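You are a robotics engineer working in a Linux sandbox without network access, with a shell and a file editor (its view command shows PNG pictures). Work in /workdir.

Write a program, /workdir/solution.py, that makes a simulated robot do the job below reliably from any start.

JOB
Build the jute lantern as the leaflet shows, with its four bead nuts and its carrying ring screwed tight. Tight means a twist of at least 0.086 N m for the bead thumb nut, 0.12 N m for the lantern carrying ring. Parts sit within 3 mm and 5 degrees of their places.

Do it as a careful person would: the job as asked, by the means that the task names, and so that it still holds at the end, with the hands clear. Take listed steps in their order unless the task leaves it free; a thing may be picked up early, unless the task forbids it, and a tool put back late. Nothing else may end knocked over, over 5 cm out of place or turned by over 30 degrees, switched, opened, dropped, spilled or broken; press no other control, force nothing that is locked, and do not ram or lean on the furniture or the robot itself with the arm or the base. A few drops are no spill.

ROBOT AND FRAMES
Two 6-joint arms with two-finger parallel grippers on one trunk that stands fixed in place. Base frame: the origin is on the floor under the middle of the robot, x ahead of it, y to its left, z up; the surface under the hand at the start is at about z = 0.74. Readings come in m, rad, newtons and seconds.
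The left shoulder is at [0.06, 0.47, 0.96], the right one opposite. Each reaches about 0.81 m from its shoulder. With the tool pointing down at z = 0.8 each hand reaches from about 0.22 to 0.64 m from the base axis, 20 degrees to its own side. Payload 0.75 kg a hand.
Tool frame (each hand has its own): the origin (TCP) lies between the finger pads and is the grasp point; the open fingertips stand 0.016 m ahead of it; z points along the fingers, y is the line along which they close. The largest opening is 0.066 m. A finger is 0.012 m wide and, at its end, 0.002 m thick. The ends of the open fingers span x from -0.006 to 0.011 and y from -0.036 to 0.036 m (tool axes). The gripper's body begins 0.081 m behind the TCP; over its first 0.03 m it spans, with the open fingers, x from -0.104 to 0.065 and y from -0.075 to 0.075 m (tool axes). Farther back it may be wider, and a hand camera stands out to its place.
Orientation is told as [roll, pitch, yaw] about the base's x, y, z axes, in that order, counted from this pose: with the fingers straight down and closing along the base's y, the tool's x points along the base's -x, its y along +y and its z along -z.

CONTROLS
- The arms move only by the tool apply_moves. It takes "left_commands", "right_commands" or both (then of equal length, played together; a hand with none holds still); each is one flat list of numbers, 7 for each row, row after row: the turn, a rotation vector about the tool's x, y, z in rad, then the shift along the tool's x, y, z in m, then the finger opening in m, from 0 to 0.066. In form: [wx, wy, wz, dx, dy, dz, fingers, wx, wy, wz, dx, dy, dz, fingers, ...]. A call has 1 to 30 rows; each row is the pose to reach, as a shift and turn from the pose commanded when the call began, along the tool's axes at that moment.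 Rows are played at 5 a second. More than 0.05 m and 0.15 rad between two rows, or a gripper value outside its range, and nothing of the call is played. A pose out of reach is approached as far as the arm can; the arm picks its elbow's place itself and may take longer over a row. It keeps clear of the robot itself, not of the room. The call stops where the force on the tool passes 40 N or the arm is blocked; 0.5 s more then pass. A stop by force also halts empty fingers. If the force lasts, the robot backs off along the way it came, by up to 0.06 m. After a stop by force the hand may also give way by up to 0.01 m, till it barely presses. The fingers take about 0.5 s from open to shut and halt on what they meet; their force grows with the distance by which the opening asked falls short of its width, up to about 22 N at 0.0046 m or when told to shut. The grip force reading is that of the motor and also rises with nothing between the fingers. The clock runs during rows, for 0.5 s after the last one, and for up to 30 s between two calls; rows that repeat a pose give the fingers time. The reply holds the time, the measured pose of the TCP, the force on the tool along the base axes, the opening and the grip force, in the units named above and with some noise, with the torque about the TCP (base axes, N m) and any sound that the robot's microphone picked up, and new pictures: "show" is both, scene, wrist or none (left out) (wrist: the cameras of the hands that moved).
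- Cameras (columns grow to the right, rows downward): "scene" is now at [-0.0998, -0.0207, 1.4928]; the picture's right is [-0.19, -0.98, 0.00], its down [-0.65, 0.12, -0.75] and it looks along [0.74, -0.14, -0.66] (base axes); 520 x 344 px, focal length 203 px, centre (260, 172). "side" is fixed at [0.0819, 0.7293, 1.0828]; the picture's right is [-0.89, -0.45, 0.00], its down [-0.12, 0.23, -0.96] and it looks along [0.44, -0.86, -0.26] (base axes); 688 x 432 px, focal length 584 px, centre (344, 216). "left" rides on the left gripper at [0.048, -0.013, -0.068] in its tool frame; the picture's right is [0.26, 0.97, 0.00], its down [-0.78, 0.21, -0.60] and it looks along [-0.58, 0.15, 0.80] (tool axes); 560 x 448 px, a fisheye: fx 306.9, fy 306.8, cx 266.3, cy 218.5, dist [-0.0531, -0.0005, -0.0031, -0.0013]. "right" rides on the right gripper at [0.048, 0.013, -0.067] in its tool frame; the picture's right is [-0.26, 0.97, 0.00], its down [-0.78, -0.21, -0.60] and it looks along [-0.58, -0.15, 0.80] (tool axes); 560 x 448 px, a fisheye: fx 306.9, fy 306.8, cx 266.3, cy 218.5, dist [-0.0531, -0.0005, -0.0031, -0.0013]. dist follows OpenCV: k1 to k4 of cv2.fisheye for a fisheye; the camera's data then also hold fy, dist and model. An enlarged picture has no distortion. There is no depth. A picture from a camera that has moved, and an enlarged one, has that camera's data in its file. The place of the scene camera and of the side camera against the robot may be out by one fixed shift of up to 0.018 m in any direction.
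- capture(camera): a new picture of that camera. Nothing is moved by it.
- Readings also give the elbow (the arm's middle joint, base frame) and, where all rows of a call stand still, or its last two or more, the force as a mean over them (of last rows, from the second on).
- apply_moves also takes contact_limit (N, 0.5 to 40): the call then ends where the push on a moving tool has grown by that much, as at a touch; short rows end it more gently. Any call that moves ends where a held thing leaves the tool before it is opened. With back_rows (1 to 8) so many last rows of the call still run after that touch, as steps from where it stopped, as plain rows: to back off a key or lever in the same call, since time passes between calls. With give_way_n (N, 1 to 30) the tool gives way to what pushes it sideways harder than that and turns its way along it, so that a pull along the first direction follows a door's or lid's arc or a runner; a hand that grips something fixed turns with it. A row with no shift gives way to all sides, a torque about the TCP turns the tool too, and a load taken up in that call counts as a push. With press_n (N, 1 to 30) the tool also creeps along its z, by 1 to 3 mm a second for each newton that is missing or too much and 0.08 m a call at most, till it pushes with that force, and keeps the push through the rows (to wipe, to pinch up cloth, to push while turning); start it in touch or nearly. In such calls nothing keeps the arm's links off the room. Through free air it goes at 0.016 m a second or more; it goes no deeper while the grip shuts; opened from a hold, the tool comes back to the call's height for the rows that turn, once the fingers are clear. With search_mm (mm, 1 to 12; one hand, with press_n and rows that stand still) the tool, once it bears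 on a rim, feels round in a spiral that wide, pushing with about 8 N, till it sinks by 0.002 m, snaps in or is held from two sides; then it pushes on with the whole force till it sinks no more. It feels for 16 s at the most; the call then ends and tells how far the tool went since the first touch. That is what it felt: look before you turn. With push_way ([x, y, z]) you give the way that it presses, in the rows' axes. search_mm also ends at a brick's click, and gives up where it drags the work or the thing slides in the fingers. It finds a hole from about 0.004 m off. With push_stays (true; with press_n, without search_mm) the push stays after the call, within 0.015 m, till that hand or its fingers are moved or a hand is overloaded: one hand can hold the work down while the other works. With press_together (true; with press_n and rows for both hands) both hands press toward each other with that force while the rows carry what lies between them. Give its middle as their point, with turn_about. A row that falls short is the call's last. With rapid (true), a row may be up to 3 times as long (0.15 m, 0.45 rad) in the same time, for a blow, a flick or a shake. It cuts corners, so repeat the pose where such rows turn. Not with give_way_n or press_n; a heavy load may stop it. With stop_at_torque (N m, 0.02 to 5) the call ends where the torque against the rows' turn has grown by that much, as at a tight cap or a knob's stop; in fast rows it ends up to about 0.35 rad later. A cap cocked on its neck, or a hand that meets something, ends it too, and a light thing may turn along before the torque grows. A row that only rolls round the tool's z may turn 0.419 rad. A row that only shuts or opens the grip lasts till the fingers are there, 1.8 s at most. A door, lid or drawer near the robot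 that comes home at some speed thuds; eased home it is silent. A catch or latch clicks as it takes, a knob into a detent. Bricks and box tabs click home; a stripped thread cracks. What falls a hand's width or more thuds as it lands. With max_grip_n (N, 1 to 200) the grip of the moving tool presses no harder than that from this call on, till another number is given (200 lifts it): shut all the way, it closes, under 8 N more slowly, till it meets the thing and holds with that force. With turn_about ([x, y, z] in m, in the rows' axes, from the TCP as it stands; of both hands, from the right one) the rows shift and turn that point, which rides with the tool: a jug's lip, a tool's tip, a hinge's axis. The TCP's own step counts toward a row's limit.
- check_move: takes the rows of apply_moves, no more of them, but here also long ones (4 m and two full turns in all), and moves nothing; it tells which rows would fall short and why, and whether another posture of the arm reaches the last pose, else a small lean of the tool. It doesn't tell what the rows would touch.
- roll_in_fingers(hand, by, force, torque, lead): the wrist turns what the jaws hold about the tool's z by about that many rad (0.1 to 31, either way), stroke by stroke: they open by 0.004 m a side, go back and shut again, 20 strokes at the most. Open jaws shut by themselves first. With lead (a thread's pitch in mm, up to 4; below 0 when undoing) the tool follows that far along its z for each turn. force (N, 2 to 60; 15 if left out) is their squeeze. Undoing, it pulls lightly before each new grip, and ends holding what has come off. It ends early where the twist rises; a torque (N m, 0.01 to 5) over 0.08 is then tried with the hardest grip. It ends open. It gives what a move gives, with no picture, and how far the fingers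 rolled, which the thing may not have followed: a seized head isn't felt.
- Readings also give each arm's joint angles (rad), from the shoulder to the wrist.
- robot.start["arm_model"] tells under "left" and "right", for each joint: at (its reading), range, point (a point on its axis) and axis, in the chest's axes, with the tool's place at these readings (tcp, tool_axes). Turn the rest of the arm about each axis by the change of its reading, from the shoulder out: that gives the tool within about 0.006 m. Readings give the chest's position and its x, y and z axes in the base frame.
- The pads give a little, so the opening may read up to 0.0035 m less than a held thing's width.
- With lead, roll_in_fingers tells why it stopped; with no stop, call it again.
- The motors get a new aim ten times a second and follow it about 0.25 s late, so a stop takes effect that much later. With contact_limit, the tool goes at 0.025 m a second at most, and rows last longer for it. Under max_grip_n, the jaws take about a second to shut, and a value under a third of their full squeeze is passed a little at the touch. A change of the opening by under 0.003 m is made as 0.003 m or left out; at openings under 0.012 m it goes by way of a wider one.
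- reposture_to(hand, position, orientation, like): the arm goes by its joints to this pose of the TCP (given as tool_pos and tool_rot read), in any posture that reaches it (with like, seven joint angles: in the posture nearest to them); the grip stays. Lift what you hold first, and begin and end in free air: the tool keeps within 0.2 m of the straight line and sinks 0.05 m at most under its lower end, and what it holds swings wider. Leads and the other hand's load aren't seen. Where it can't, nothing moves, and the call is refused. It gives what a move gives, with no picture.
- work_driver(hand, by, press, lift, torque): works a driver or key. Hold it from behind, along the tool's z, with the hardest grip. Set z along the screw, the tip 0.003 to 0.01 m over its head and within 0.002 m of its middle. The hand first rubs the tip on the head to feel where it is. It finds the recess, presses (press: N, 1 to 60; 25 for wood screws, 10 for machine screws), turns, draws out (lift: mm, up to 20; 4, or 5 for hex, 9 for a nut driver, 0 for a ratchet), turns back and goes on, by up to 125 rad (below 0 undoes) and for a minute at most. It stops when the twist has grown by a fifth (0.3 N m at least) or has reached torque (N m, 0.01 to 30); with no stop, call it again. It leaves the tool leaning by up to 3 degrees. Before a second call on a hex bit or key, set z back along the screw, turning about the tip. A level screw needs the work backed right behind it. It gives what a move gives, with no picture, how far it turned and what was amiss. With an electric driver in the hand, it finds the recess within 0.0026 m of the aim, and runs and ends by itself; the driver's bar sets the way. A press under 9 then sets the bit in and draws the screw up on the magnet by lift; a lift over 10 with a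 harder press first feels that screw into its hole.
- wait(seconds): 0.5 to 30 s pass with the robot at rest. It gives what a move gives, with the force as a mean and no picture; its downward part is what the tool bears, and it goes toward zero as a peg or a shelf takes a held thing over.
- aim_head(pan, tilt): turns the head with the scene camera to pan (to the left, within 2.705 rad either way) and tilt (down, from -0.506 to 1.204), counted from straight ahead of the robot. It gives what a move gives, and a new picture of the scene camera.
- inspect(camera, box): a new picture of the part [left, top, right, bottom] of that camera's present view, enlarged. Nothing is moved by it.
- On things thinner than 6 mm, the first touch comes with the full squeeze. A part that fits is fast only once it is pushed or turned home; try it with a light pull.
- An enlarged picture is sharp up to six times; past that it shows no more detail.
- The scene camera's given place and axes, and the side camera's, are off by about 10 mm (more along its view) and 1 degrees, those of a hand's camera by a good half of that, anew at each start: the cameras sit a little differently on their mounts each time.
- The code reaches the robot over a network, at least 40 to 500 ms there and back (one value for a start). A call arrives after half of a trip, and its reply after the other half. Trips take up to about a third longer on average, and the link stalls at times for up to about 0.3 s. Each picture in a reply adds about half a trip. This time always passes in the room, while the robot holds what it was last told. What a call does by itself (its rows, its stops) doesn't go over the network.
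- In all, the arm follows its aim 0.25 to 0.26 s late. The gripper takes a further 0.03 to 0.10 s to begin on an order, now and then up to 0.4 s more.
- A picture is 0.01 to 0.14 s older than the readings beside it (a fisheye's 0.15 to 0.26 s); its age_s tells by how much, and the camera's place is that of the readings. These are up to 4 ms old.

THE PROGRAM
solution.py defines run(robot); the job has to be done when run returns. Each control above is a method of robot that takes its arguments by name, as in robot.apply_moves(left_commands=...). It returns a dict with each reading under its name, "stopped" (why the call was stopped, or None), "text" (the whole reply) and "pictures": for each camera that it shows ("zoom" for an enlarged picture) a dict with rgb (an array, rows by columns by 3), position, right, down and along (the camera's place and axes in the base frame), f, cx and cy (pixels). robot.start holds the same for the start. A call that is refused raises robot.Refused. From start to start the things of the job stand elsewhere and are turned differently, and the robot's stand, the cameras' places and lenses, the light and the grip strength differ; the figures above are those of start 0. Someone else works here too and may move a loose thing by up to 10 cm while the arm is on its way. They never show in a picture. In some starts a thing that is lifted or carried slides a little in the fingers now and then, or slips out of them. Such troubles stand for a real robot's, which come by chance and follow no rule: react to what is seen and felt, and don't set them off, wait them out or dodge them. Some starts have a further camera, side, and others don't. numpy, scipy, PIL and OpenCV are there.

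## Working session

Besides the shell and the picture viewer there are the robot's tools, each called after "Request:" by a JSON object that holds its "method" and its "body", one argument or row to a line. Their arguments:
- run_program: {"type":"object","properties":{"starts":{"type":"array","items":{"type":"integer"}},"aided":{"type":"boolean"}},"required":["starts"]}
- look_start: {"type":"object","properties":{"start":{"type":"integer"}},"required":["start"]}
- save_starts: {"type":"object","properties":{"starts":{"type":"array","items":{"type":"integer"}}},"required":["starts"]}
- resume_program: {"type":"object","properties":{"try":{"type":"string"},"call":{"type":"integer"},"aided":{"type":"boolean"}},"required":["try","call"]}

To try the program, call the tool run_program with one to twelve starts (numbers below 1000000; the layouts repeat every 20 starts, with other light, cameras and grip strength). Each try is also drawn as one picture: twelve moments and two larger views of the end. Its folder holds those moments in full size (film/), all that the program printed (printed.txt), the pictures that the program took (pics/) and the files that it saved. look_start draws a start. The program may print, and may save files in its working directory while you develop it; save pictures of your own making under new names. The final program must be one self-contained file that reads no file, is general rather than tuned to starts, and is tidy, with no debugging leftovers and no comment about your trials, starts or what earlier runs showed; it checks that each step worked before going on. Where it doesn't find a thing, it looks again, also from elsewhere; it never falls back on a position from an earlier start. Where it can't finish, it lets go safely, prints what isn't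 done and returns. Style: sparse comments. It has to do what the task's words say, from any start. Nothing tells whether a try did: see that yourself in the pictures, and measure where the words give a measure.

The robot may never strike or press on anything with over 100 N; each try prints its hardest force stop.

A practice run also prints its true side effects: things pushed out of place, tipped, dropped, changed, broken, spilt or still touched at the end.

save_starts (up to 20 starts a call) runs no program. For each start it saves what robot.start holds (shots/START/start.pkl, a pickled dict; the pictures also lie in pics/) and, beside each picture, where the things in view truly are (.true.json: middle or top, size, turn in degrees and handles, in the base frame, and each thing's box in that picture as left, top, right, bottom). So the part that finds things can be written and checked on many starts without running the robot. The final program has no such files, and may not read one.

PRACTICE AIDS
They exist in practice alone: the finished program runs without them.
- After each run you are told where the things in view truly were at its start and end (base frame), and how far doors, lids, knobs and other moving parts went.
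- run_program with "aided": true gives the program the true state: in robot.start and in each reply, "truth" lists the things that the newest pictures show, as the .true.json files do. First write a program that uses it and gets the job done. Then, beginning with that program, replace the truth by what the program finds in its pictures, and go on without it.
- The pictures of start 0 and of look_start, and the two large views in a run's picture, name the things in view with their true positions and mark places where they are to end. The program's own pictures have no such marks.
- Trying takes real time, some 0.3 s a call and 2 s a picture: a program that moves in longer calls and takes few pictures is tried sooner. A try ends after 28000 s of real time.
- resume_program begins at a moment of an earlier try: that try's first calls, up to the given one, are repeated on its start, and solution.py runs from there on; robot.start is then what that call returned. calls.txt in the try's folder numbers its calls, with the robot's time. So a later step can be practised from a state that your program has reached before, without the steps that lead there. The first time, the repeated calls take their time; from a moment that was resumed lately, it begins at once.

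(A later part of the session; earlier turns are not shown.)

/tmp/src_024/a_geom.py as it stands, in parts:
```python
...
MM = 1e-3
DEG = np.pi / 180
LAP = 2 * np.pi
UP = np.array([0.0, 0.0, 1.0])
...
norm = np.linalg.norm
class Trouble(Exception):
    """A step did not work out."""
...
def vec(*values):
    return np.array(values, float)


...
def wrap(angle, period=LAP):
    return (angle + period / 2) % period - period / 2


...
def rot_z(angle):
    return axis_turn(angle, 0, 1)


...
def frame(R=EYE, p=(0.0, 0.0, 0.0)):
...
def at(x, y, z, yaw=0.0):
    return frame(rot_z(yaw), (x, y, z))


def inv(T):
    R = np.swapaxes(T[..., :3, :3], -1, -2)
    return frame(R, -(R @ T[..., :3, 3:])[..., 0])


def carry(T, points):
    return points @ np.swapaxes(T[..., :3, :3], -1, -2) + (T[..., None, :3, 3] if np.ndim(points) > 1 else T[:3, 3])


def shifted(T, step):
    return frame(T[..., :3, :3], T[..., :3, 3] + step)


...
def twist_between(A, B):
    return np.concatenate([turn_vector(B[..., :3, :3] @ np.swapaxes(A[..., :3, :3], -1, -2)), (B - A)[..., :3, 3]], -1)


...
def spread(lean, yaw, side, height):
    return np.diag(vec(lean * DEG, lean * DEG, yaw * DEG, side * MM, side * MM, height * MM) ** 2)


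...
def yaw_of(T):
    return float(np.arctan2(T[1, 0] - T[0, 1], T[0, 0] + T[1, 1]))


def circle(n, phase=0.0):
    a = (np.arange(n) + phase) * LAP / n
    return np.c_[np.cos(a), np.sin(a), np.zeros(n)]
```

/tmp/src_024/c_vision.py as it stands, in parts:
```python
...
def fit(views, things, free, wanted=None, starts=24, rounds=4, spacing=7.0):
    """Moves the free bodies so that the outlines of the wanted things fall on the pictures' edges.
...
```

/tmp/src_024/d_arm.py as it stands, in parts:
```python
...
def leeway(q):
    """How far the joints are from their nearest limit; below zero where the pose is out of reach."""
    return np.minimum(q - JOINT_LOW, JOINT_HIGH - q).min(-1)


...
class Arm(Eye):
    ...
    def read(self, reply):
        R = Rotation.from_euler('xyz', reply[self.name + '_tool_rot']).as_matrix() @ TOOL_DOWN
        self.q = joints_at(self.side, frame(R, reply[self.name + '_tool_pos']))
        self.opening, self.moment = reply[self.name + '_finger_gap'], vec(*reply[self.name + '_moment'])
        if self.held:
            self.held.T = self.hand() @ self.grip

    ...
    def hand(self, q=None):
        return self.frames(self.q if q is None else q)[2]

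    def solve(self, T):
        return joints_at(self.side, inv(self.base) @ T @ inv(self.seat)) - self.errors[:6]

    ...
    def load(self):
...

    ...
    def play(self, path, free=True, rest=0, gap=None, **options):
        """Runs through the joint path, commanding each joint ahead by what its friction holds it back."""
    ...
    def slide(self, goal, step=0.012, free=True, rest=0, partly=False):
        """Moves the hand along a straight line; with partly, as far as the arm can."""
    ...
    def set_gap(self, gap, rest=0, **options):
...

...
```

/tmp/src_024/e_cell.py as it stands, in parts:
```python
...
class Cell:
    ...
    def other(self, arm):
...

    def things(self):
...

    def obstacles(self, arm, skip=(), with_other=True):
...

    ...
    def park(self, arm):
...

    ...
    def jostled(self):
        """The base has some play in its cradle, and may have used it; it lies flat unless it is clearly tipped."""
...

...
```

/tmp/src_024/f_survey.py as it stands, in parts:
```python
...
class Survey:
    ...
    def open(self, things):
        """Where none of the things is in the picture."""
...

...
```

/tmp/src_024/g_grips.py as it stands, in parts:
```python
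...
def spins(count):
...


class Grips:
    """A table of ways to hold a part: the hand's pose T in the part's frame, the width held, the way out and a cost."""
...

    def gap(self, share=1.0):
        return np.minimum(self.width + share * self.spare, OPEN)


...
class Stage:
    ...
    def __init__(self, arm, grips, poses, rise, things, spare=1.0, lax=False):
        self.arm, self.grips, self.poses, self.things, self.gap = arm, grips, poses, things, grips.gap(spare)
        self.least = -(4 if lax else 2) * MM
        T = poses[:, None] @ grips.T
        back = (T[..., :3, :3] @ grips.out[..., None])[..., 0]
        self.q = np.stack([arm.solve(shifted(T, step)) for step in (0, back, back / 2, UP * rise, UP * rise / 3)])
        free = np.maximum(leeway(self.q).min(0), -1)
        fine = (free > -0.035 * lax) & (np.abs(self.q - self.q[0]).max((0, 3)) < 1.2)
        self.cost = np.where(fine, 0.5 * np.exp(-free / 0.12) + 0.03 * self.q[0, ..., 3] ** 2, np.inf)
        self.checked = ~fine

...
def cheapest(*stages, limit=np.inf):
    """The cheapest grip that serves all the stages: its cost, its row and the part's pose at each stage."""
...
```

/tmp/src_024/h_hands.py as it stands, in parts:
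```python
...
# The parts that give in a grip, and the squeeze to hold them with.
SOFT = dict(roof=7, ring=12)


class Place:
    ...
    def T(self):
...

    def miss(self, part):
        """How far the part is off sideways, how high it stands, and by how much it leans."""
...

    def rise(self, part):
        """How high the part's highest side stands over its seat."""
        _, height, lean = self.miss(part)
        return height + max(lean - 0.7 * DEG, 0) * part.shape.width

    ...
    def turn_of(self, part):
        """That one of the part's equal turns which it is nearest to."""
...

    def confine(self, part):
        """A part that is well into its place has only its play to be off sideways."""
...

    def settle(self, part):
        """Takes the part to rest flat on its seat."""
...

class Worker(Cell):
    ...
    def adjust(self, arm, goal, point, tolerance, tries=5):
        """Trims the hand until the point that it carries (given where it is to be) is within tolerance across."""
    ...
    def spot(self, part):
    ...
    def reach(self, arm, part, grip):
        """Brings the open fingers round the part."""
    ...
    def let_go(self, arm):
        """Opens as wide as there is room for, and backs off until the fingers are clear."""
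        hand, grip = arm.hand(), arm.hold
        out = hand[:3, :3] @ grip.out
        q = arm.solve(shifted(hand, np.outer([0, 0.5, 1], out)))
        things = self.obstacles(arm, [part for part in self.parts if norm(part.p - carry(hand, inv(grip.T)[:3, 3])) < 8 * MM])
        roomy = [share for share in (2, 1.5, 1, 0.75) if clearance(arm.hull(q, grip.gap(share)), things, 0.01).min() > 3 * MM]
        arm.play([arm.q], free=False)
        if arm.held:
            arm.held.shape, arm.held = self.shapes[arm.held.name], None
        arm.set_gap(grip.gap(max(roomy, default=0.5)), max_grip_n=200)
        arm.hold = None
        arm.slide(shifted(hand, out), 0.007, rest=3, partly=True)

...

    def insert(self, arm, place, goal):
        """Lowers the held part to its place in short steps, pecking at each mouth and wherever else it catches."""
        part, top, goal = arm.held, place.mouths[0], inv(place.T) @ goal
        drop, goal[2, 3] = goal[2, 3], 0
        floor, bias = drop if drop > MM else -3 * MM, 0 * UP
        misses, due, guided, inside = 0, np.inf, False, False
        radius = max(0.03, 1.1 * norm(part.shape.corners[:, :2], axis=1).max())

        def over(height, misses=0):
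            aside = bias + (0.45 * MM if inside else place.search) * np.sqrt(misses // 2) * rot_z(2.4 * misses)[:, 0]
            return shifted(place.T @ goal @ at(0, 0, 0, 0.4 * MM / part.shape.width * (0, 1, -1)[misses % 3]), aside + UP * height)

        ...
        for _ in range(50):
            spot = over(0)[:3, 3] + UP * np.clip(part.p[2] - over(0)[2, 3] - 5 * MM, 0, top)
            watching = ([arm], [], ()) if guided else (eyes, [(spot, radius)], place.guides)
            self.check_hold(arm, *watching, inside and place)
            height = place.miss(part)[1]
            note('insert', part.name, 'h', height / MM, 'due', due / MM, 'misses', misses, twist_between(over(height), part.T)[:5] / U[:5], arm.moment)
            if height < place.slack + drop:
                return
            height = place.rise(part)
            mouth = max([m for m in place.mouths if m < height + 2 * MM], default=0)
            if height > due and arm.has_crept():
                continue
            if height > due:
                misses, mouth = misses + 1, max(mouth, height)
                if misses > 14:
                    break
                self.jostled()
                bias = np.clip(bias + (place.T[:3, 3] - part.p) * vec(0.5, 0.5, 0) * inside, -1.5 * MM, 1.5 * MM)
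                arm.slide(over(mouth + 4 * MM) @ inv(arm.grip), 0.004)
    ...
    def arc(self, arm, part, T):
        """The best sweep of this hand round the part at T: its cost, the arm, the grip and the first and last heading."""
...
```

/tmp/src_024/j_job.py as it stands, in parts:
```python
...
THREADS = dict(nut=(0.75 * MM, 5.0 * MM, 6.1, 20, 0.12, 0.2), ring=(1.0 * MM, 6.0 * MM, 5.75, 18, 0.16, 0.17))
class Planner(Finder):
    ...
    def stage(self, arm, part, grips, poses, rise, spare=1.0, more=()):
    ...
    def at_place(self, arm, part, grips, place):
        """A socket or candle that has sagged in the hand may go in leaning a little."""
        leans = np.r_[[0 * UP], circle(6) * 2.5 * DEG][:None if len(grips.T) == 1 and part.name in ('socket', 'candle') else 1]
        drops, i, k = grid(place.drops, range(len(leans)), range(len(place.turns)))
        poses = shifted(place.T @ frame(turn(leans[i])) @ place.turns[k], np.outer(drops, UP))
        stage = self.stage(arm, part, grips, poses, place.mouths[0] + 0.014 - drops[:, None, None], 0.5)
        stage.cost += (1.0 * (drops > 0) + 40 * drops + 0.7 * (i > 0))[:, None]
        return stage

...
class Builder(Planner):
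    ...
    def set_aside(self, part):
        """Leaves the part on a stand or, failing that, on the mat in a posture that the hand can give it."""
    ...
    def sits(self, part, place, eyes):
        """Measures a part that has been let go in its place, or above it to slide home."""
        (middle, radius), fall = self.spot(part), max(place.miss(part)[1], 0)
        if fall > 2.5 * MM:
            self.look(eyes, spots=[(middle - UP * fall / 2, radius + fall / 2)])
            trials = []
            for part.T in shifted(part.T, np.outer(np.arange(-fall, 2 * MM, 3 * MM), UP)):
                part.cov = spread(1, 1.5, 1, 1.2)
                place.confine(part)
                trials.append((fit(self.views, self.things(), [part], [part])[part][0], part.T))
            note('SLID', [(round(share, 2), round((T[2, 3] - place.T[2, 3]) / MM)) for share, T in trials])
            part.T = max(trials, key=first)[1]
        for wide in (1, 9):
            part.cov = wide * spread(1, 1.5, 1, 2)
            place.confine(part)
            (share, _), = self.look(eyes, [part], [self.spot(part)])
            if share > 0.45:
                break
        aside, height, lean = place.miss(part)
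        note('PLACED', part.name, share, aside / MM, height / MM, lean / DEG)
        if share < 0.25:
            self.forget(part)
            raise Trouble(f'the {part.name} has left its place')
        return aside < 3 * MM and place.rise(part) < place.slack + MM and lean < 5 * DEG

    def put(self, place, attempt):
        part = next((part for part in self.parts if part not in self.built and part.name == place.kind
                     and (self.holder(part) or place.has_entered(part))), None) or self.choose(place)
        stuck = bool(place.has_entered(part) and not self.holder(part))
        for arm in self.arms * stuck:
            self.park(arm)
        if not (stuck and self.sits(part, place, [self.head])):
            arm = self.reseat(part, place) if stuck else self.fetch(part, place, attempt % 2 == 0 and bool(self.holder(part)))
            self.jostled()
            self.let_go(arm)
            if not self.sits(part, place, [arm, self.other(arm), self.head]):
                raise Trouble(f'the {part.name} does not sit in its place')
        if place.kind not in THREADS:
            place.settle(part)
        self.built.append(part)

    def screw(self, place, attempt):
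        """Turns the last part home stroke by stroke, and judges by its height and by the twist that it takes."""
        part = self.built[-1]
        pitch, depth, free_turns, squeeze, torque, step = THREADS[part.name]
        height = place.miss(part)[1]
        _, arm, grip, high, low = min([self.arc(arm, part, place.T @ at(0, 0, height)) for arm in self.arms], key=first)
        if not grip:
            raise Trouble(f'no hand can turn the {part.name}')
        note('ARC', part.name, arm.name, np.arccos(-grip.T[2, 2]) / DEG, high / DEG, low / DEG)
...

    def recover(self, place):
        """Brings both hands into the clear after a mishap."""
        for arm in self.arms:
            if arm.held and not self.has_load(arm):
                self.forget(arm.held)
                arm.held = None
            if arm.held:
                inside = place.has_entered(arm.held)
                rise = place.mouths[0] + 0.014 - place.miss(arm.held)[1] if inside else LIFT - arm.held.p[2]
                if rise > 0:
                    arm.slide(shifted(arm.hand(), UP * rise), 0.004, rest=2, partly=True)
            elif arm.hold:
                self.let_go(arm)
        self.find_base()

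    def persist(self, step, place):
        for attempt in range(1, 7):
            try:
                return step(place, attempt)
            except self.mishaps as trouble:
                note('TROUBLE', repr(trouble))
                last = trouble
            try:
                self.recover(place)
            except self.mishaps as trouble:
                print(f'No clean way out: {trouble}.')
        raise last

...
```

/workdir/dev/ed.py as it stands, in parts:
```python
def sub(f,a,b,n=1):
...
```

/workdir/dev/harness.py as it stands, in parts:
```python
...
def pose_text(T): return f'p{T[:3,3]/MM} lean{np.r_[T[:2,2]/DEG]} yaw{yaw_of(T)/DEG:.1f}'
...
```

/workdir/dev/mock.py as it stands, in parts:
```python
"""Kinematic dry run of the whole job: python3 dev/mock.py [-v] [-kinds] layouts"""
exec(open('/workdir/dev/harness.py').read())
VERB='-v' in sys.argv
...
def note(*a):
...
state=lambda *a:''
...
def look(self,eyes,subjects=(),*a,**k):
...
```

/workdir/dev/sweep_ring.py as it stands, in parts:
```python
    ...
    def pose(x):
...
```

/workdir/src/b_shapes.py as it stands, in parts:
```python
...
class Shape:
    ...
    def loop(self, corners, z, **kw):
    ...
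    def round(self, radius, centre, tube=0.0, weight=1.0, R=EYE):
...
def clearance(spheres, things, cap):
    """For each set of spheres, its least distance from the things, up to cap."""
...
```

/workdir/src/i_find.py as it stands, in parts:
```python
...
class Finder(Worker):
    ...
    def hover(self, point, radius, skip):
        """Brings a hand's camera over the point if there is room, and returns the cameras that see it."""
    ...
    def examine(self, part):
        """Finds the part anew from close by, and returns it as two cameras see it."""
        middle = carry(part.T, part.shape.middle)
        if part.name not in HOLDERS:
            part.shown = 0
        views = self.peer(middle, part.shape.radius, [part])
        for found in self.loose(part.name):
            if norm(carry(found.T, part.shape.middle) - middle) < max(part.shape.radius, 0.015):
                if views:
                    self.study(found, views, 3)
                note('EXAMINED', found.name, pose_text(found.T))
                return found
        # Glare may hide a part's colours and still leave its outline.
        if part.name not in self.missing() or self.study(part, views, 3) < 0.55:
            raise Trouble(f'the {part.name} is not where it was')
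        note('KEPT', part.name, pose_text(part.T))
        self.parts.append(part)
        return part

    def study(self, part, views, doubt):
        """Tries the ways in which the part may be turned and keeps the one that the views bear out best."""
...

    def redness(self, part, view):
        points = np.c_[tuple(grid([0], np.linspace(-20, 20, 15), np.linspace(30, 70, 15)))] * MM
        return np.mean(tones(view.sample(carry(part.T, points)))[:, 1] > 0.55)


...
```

```bash
cd /workdir; cat > /tmp/e2.py <<'E'
exec(open('/workdir/dev/ed.py').read())
J='src/j_job.py'; H='src/h_hands.py'
sub('src/i_find.py','self.study(part, views, 3) < 0.55','self.study(part, views, 3) < 0.5')
sub('src/i_find.py','''    def redness(self''','''    def likeliest(self, part, poses, cov, enough=1.0):
        """Fits the part to the last views from one pose after another and keeps the best; returns the share of it found."""
        trials = []
        for part.T in poses:
            part.cov = cov
            trials.append((fit(self.views, self.things(), [part], [part], starts=36, rounds=6)[part][0], part.T))
            if trials[-1][0] > enough:
                break
        share, part.T = max(trials, key=first)
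        note('   likeliest', part.name, [round(trial[0], 2) for trial in trials], pose_text(part.T))
        return share

    def redness(self''')
sub('src/g_grips.py','free > -0.035 * lax','free > -0.025 * lax')
sub(H,'''SOFT = dict(roof=7, ring=12)
''','''SOFT = dict(roof=7, ring=12)
ROUND = ('socket', 'candle')
''')
sub(H,'''    def rise(self, part):''','''    def yaw(self, part):
        return yaw_of(inv(self.T) @ part.T)

    def rise(self, part):''')
sub(H,'''    def insert(self, arm, place, goal):''','''    def has_room(self, arm, T):
        q = arm.solve(T @ inv(arm.grip))[None]
        return leeway(q)[0] > -0.025 and clearance(arm.hull(q, arm.opening), self.obstacles(arm), 0.01)[0] > -2 * MM

    def insert(self, arm, place, goal):''')
sub(H,'''        part, top, goal = arm.held, place.mouths[0], inv(place.T) @ goal
''','''        part, top, goal, axis = arm.held, place.mouths[0], inv(place.T) @ goal, arm.grip[:3, 2]
''')
sub(H,'''                return
            height = place.rise(part)
''','''                return
            if part.name in ROUND and norm(arm.grip[:3, 2] - axis) > 1.5 * DEG and not self.has_room(arm, over(drop)):
                raise Trouble(f'the {part.name} has tilted in the hand')
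            height = place.rise(part)
''')
sub(J,'''        leans = np.r_[[0 * UP], circle(6) * 2.5 * DEG][:None if len(grips.T) == 1 and part.name in ('socket', 'candle') else 1]
''','''        leans = np.r_[[0 * UP], circle(6) * 2.5 * DEG, circle(8) * 5 * DEG][:None if len(grips.T) == 1 and part.name in ROUND else 1]
''')
sub(J,'''        stage.cost += (1.0 * (drops > 0) + 40 * drops + 0.7 * (i > 0))[:, None]
''','''        lean = norm(leans[i], axis=1)
        stage.cost += np.where(lean * part.shape.width < drops + place.slack, 1.0 * (drops > 0) + 40 * drops + 16 * lean, np.inf)[:, None]
''')
sub(J,'''        if fall > 2.5 * MM:
            self.look(eyes, spots=[(middle - UP * fall / 2, radius + fall / 2)])
            trials = []
            for part.T in shifted(part.T, np.outer(np.arange(-fall, 2 * MM, 3 * MM), UP)):
                part.cov = spread(1, 1.5, 1, 1.2)
                place.confine(part)
                trials.append((fit(self.views, self.things(), [part], [part])[part][0], part.T))
            note('SLID', [(round(share, 2), round((T[2, 3] - place.T[2, 3]) / MM)) for share, T in trials])
            part.T = max(trials, key=first)[1]
''','''        if place.rise(part) > 2.5 * MM:
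            self.look(eyes, spots=[(middle - UP * fall / 2, radius + fall / 2)])
            part.cov = spread(1, 1.5, 1, 1.2)
            place.confine(part)
            poses = shifted(part.T, np.outer(np.arange(-fall, 2 * MM, 3 * MM), UP))
            self.likeliest(part, [*poses, place.T @ at(0, 0, 0, place.yaw(part))], part.cov)
''')
sub(J,'''        for arm in self.arms * stuck:
            self.park(arm)
        if not (stuck and self.sits(part, place, [self.head])):
''','''        if not (stuck and self.sits(part, place, self.hover(*self.spot(part), [part]))):
''')
s=open('/workdir/'+J).read()
a,b=s.index('    def screw(self'),s.index('    def recover(self')
s=s[:a]+'''    def roof_sits(self):
        """Judges by the last views, for a stroke can lift the roof out and drag it round, or spin the ring back."""
        seat, (roof, ring) = self.done[-1], self.built[-2:]
        was, height = roof.T, (inv(roof.T) @ ring.T)[2, 3]
        lifted = seat.T @ seat.turn_of(roof) @ frame(rot_z(vec(0, -15, 15, -30, 30, -45) * DEG), 6 * MM * UP)
        if self.likeliest(roof, [was, *lifted], spread(3, 5, 3, 3), 0.68) < 0.45:
            roof.T = was
        sits = seat.rise(roof) < 2.5 * MM
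        if sits:
            seat.settle(roof)
        yaws = yaw_of(inv(roof.T) @ ring.T) + np.arange(0, 180, 30) * DEG
        self.likeliest(ring, roof.T @ frame(rot_z(yaws), height * UP), spread(0.3, 10, 0.4, 0.8), 0.66)
        return sits

    def right_roof(self):
        """Looks at the roof and, while it is out, takes it by its ring and sets it back into the plate."""
        seat, (roof, ring), grips = self.done[-1], self.built[-2:], self.grips['turn ring']
        for _ in range(5):
            self.look(self.hover(*self.spot(ring), [ring]), [roof, ring], [(0.09 * UP, 0.13), self.spot(ring)])
            if self.roof_sits():
                return
            move = seat.T @ seat.turn_of(roof) @ inv(roof.T)
            ways = [(*cheapest(*(self.stage(arm, ring, grips, pose[None], 0) for pose in (T, move @ T))), arm)
                    for arm in self.arms for T in ring.T @ spins(4)]
            _, j, poses, arm = min(ways, key=first)
            if not poses:
                break
            self.park(self.other(arm))
            self.reach(arm, ring, grips[j].moved(inv(ring.T) @ poses[0]))
            arm.set_gap(0, max_grip_n=18)
            goal = move @ arm.hand()
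            note('RIGHTING', arm.name, twist_between(roof.T, move @ roof.T) / U, state(self, arm))
            for height in (seat.miss(roof)[1] + MM, -3 * MM):
                arm.slide(shifted(goal, UP * height), 0.003, free=False, rest=3)
            roof.T, ring.T = move @ roof.T, move @ ring.T
            self.let_go(arm)
        raise Trouble('the roof does not go back into the plate')

    def screw(self, place, attempt):
        """Turns the last part home stroke by stroke; judges by its height, the twist that it takes and, for the ring, its standstill."""
        part, ring = self.built[-1], place.kind == 'ring'
        pitch, depth, free_turns, squeeze, torque, step = THREADS[part.name]
        if ring and attempt > 1:
            self.right_roof()
        height = place.miss(part)[1]
        _, arm, grip, high, low = min([self.arc(arm, part, place.T @ at(0, 0, height)) for arm in self.arms], key=first)
        if not grip:
            raise Trouble(f'no hand can turn the {part.name}')
        note('ARC', part.name, arm.name, np.arccos(-grip.T[2, 2]) / DEG, high / DEG, low / DEG)
        rapid = bool(-grip.T[2, 2] > np.cos(15 * DEG))

        def poses(headings, drops=0.0):
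            return place.T @ frame(rot_z(headings), np.multiply.outer(height - drops, UP)) @ grip.T

        def start():
            """A nut can be held at any heading, the ring along or across its loop."""
            askew = np.clip(np.pi / 2 + step - (high - low), 0.03, 0.3)
            lag = (high + askew - place.yaw(part)) % (np.pi / 2) - askew
            return high - max(lag, 0) * ring

        def sweep(begin, end, drop=0.0):
            pace = 15.6 if rapid else 3.3 if ring and drop else 7.8
            shares = np.linspace(0, 1, int(abs(end - begin) / (pace * DEG)) + 2)[1:]
            return arm.solve(poses(begin + shares * (end - begin), shares * drop))

        def wind_back(now):
            if abs(start() - now) > 0.1:
                arm.play(sweep(now, start()), rest=2, rapid=rapid)
            return start()

        self.park(self.other(arm))
        part.T = place.T @ at(0, 0, height, place.yaw(part))
        heading = start()
        self.reach(arm, part, grip.moved(at(0, 0, 0, heading - place.yaw(part))))
        looked, overrun, felt, idle = place.turned, 0.0, 0, [0.03]
        for _ in range(15 + 20 * ring + int(9 * LAP / (high - low))):
            headings = np.linspace(high, low, 60)
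            headings = headings[leeway(arm.solve(poses(headings))) > -0.02]
            high, low = headings[[0, -1]] if len(headings) > 30 else (high, low)
            begin = heading = wind_back(heading)
            self.adjust(arm, poses(heading), carry(place.T, height * UP), 0.7 * MM, 3)
            arm.set_gap(0, max_grip_n=squeeze + 12 * overrun)
            note('shut', state(self, arm))
            if arm.opening < 2.5 * MM:
                raise Trouble(f'the grip missed the {part.name}')
            tight, near, width, yaw = False, False, arm.opening, place.yaw(part)
            while heading > low + 1e-3 and not (tight or ring and near):
                end = max(heading - max(LAP * (free_turns - place.turned), step), low)
                try:
                    arm.play(sweep(heading, end, pitch * (heading - end) / LAP + 0.5 * MM), free=False, rapid=rapid, stop_at_torque=1.4 * torque)
                except Stopped:
                    tight, end = True, heading + wrap(yaw_of(inv(place.T) @ arm.hand() @ inv(grip.T)) - heading + 2) - 2
                height = max(height - pitch * (heading - end) / LAP, -depth)
                place.turned += max(heading - end, 0.1) / LAP
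                heading, twist = end, -arm.moment @ arm.hand()[:3, 2] / max(-grip.T[2, 2], 0.7)
                note('   turn', heading / DEG, 'twist', -twist, tight, state(self, arm), 'lag', (arm.command - arm.q) * 1e3)
                near = place.turned > free_turns - 0.01
                tight |= abs(arm.opening - width) > 2 * MM or near and twist - np.median(idle) > torque
                idle += [twist] * (not near)
            overrun += min((begin - heading) / LAP, max(place.turned - 6.1, 0)) * (height + depth < 1.3 * MM)
            stroke = begin - heading
            part.T = place.T @ at(0, 0, height, yaw - stroke)
            arm.play([arm.q, arm.q], free=False, gap=vec(0, grip.gap()))
            heading = wind_back(heading)
            if near or tight or ring or place.turned > looked + 0.7:
                part.cov, looked = spread(0.3, 18 if tight else 6, 0.4, 0.8), place.turned
                self.jostled()
                self.look([arm, self.head], [part], [self.spot(part)], starts=48 if tight else 12)
                if ring and not self.roof_sits():
                    raise Trouble('the roof has lifted')
                height = place.miss(part)[1]
            home = near and height + depth < 1.3 * MM
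            stalled = ring and stroke > 0.8 * step and abs(wrap(place.yaw(part) - yaw)) < 0.4 * step
            felt = felt + 1 if (tight or stalled) and home else max(felt - 1, 0)
            note('STROKE', 'turns', place.turned, 'height', (height + depth) / MM, 'tight', tight, 'felt', felt, 'over', overrun,
                 'stroke', stroke / DEG, 'followed', wrap(yaw - place.yaw(part)) / DEG)
            if home and (felt >= (2 if stalled else 6 if ring else 3) or overrun > 1.4):
                return self.let_go(arm)
        raise Trouble(f'the {part.name} does not screw home')

'''+s[b:]
open('/workdir/'+J,'w').write(s)
sub(J,'range(1, 7):','range(1, 11):')
sub('src/g_grips.py','''    def gap(self, share=1.0):''','''    def moved(self, by):
        return Grips(**{**vars(self), 'T': by @ self.T})

    def gap(self, share=1.0):''')
sub(J,'''            try:
                if arm.held:
                    self.set_aside(arm.held)
                self.park(arm)
''','''            with suppress(*self.mishaps):
                if arm.held:
                    self.set_aside(arm.held)
            try:
                if arm.held:
                    steps = np.outer(np.arange(0, 0.3, 0.002), -UP)
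                    hull = arm.hull(arm.solve(shifted(arm.hand(), steps)), arm.opening, arm.load())
                    arm.slide(shifted(arm.hand(), steps[np.argmax(clearance(hull, self.obstacles(arm), 0.01) < 0)]), 0.005, rest=2)
                if arm.hold:
                    self.let_go(arm)
                self.park(arm)
''')
E
python3 /tmp/e2.py; cat dev/mock.py; cat tools/build.py
```

```text
"""Kinematic dry run of the whole job: python3 dev/mock.py [-v] [-kinds] layouts"""
exec(open('/workdir/dev/harness.py').read())
VERB='-v' in sys.argv
RINGS={1:(-140,-374,-7,-51),5:(-63,-352,-13,-54),6:(-188,-287,49,-27),7:(-145,-289,-31,-46),8:(-69,-411,-9,56),11:(128,-436,-3,57),13:(-71,-278,-13,-54),14:(39,-359,-2,56),15:(-112,-392,-57,-3),9:(30,-345,-2,56)}
OUT=[]
def note(*a):
    if VERB and a[0] not in('insert','shut','   turn','STROKE','grip'): log(*a)
    if a[0]=='PLAN': OUT.append(f'{a[3]and a[3][:3]}{a[4]and a[4][0].upper()}{a[2]:.1f}')
    if a[0]=='TROUBLE': OUT.append(f'!!{a[1]}')
    if a[0]=='ARC': OUT.append(f'arc{a[2][0].upper()}{a[4]-a[5]:.0f}@{a[3]:.0f}')
state=lambda *a:''
class Fake:
    class Refused(Exception): pass
    def __init__(s,n): s.start=pickle.load(open(f'/workdir/shots/{n%20}/start.pkl','rb')); s.T={}; s.gap=dict(left=OPEN,right=OPEN); s.low=1
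    def reply(s,stopped=None):
        r=dict(stopped=stopped)
        for k,T in s.T.items(): r.update({k+'_tool_pos':T[:3,3],k+'_tool_rot':Rotation.from_matrix(T[:3,:3]@TOOL_DOWN).as_euler('xyz'),k+'_finger_gap':s.gap[k],k+'_moment':[0,0,0]})
        return r
    def reposture_to(s,hand,position,orientation,like):
        s.T[hand]=frame(Rotation.from_euler('xyz',orientation).as_matrix()@TOOL_DOWN,position); return s.reply()
    def apply_moves(s,left_commands=None,right_commands=None,**o):
        k='left' if left_commands else 'right'; rows=np.reshape(left_commands or right_commands,(-1,7)); arm=[a for a in s.w.arms if a.name==k][0]
        assert len(rows)<=30 and rows[:,6].min()>=0 and rows[:,6].max()<=OPEN+1e-9
        P=s.T[k]@frame(turn(rows[:,:3]),rows[:,3:6]); STATE['t']+=.2*len(rows)+.9; STATE['calls']+=1
        if 'stop_at_torque' in o and s.place.turned>6: return s.reply('stopped; now the measured')
        s.T[k]=P[-1]; s.gap[k]=max(rows[-1,6],arm.hold.width-MM if arm.hold else 0)
        q=joints_at(arm.side,P); skip=[p for p in s.w.parts if arm.hold and norm(carry(p.T,p.shape.middle)-arm.hand()[:3,3])<.07 and p.name==s.place.kind]
        s.low=min(s.low,clearance(arm.hull(q,np.maximum(rows[:,6],s.gap[k])),s.w.obstacles(arm,skip),.01).min())
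        return s.reply()
Arm.trail=lambda self,q,way:np.zeros(6)
def look(self,eyes,subjects=(),*a,**k):
    STATE['t']+=1.5; self.quality=1; return [(1,100)]*len(subjects)
Cell.look=look
Finder.scan=lambda self:[self.park(a) for a in self.arms]
Finder.survey=lambda *a:None
def examine(self,part):
    self.views=[]; self.peer(*self.spot(part),[part]); return part
Finder.examine=examine
_insert=Worker.insert
def insert(self,arm,place,goal):
    part=arm.held; _insert(self,arm,place,goal); part.T=place.T@place.turn_of(part); arm.take(part)
Worker.insert=insert
Survey.bare=lambda s,p,t:np.ones(len(p),bool)
def setup(n):
    R=Fake(n); w=Builder(R); R.w=w; w.stand_at(at(*-trueB(n))); w.parts=true_parts(w,n); w.overviews=[Survey.__new__(Survey)]
    for p in w.parts:
        if p.name!='panel': p.label=None
    x,y,a,b=RINGS.get(n%20) or list(RINGS.values())[n%10]; Rr=rot_z(np.arctan2(b,a)+np.pi/2)@RING_LYING; sh=w.shapes['ring']
    w.parts.append(Body('ring',resting(sh,Rr,vec(x,y,0)*MM+Rr@sh.middle),sh))
    if n%20==15: P(w,'candle')[0].T=frame(shortest_turn(UP,unit(vec(56.95,-5.94,0))),vec(154.6,-294.9,9.2)*MM); w.leaflet.T=at(.191,-.033,0,2*DEG)
    for a in w.arms: a.sync(HOME)
    return w,R
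if __name__=='__main__':
  only=[a[2:] for a in sys.argv if a.startswith('--')]
  for n in [int(a) for a in sys.argv[1:] if a.isdigit()]:
    w,R=setup(n); t0=time.process_time(); STATE['t']=0; line=[]
    for place in w.places():
        R.place=place; OUT.clear(); R.low=1; t=STATE['t']
        try:
            if only and place.kind not in only: raise Trouble('skip')
            w.persist=lambda step,place:step(place,1)
            w.fit_in(place)
        except Trouble as e:
            if str(e)!='skip': OUT.append(f'FAIL({e})')
            for a in w.arms:
                a.held=a.hold=None; a.sync(HOME)
            if not w.built or w.built[-1].name!=place.kind or norm(w.built[-1].p-place.T[:3,3])>.02:
                c=w.candidates(place); p=min(c,key=lambda p:norm(p.p-place.T[:3,3])); p.T=shifted(place.T,-UP*THREADS.get(place.kind,[0,0])[1]); w.built.append(p)
        if OUT: line.append(f"{place.kind[:3]}: {' '.join(o for i,o in enumerate(OUT) if not i or o!=OUT[i-1])}"+(f' low{R.low/MM:.1f}' if R.low<.5*MM else '')+(f" {STATE['t']-t:.0f}s" if STATE['t']-t>200 else ''))
    print(n,f"{STATE['t']:.0f}s cpu{time.process_time()-t0:.0f} |",' | '.join(line),flush=True)
"""Concatenates src/*.py into one clean file: python3 tools/build.py OUT"""
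import ast,glob,sys
text=''.join(open(f).read() for f in sorted(glob.glob('/workdir/src/*.py')))
drop=set()
for node in ast.walk(ast.parse(text)):
    if isinstance(node,ast.Expr) and isinstance(node.value,ast.Call) and getattr(node.value.func,'id','')=='note': drop|=set(range(node.lineno,node.end_lineno+1))
out=''.join(l for n,l in enumerate(text.splitlines(True),1) if n not in drop)
out=out.replace('\n\n# ----','\n\n\n# ----').replace('\n\n\n\n# ----','\n\n\n# ----')
compile(out,'solution.py','exec'); open(sys.argv[1],'w').write(out); print(out.count('\n'),'lines')
```

```bash
cd /workdir; ls; wc -l src/*.py
```

```text
dev
pics
runs
shots
solution.py
src
start0
tools
   147 src/a_geom.py
   374 src/b_shapes.py
   261 src/c_vision.py
   237 src/d_arm.py
   192 src/e_cell.py
   146 src/f_survey.py
   138 src/g_grips.py
   299 src/h_hands.py
   236 src/i_find.py
   451 src/j_job.py
  2481 total
```

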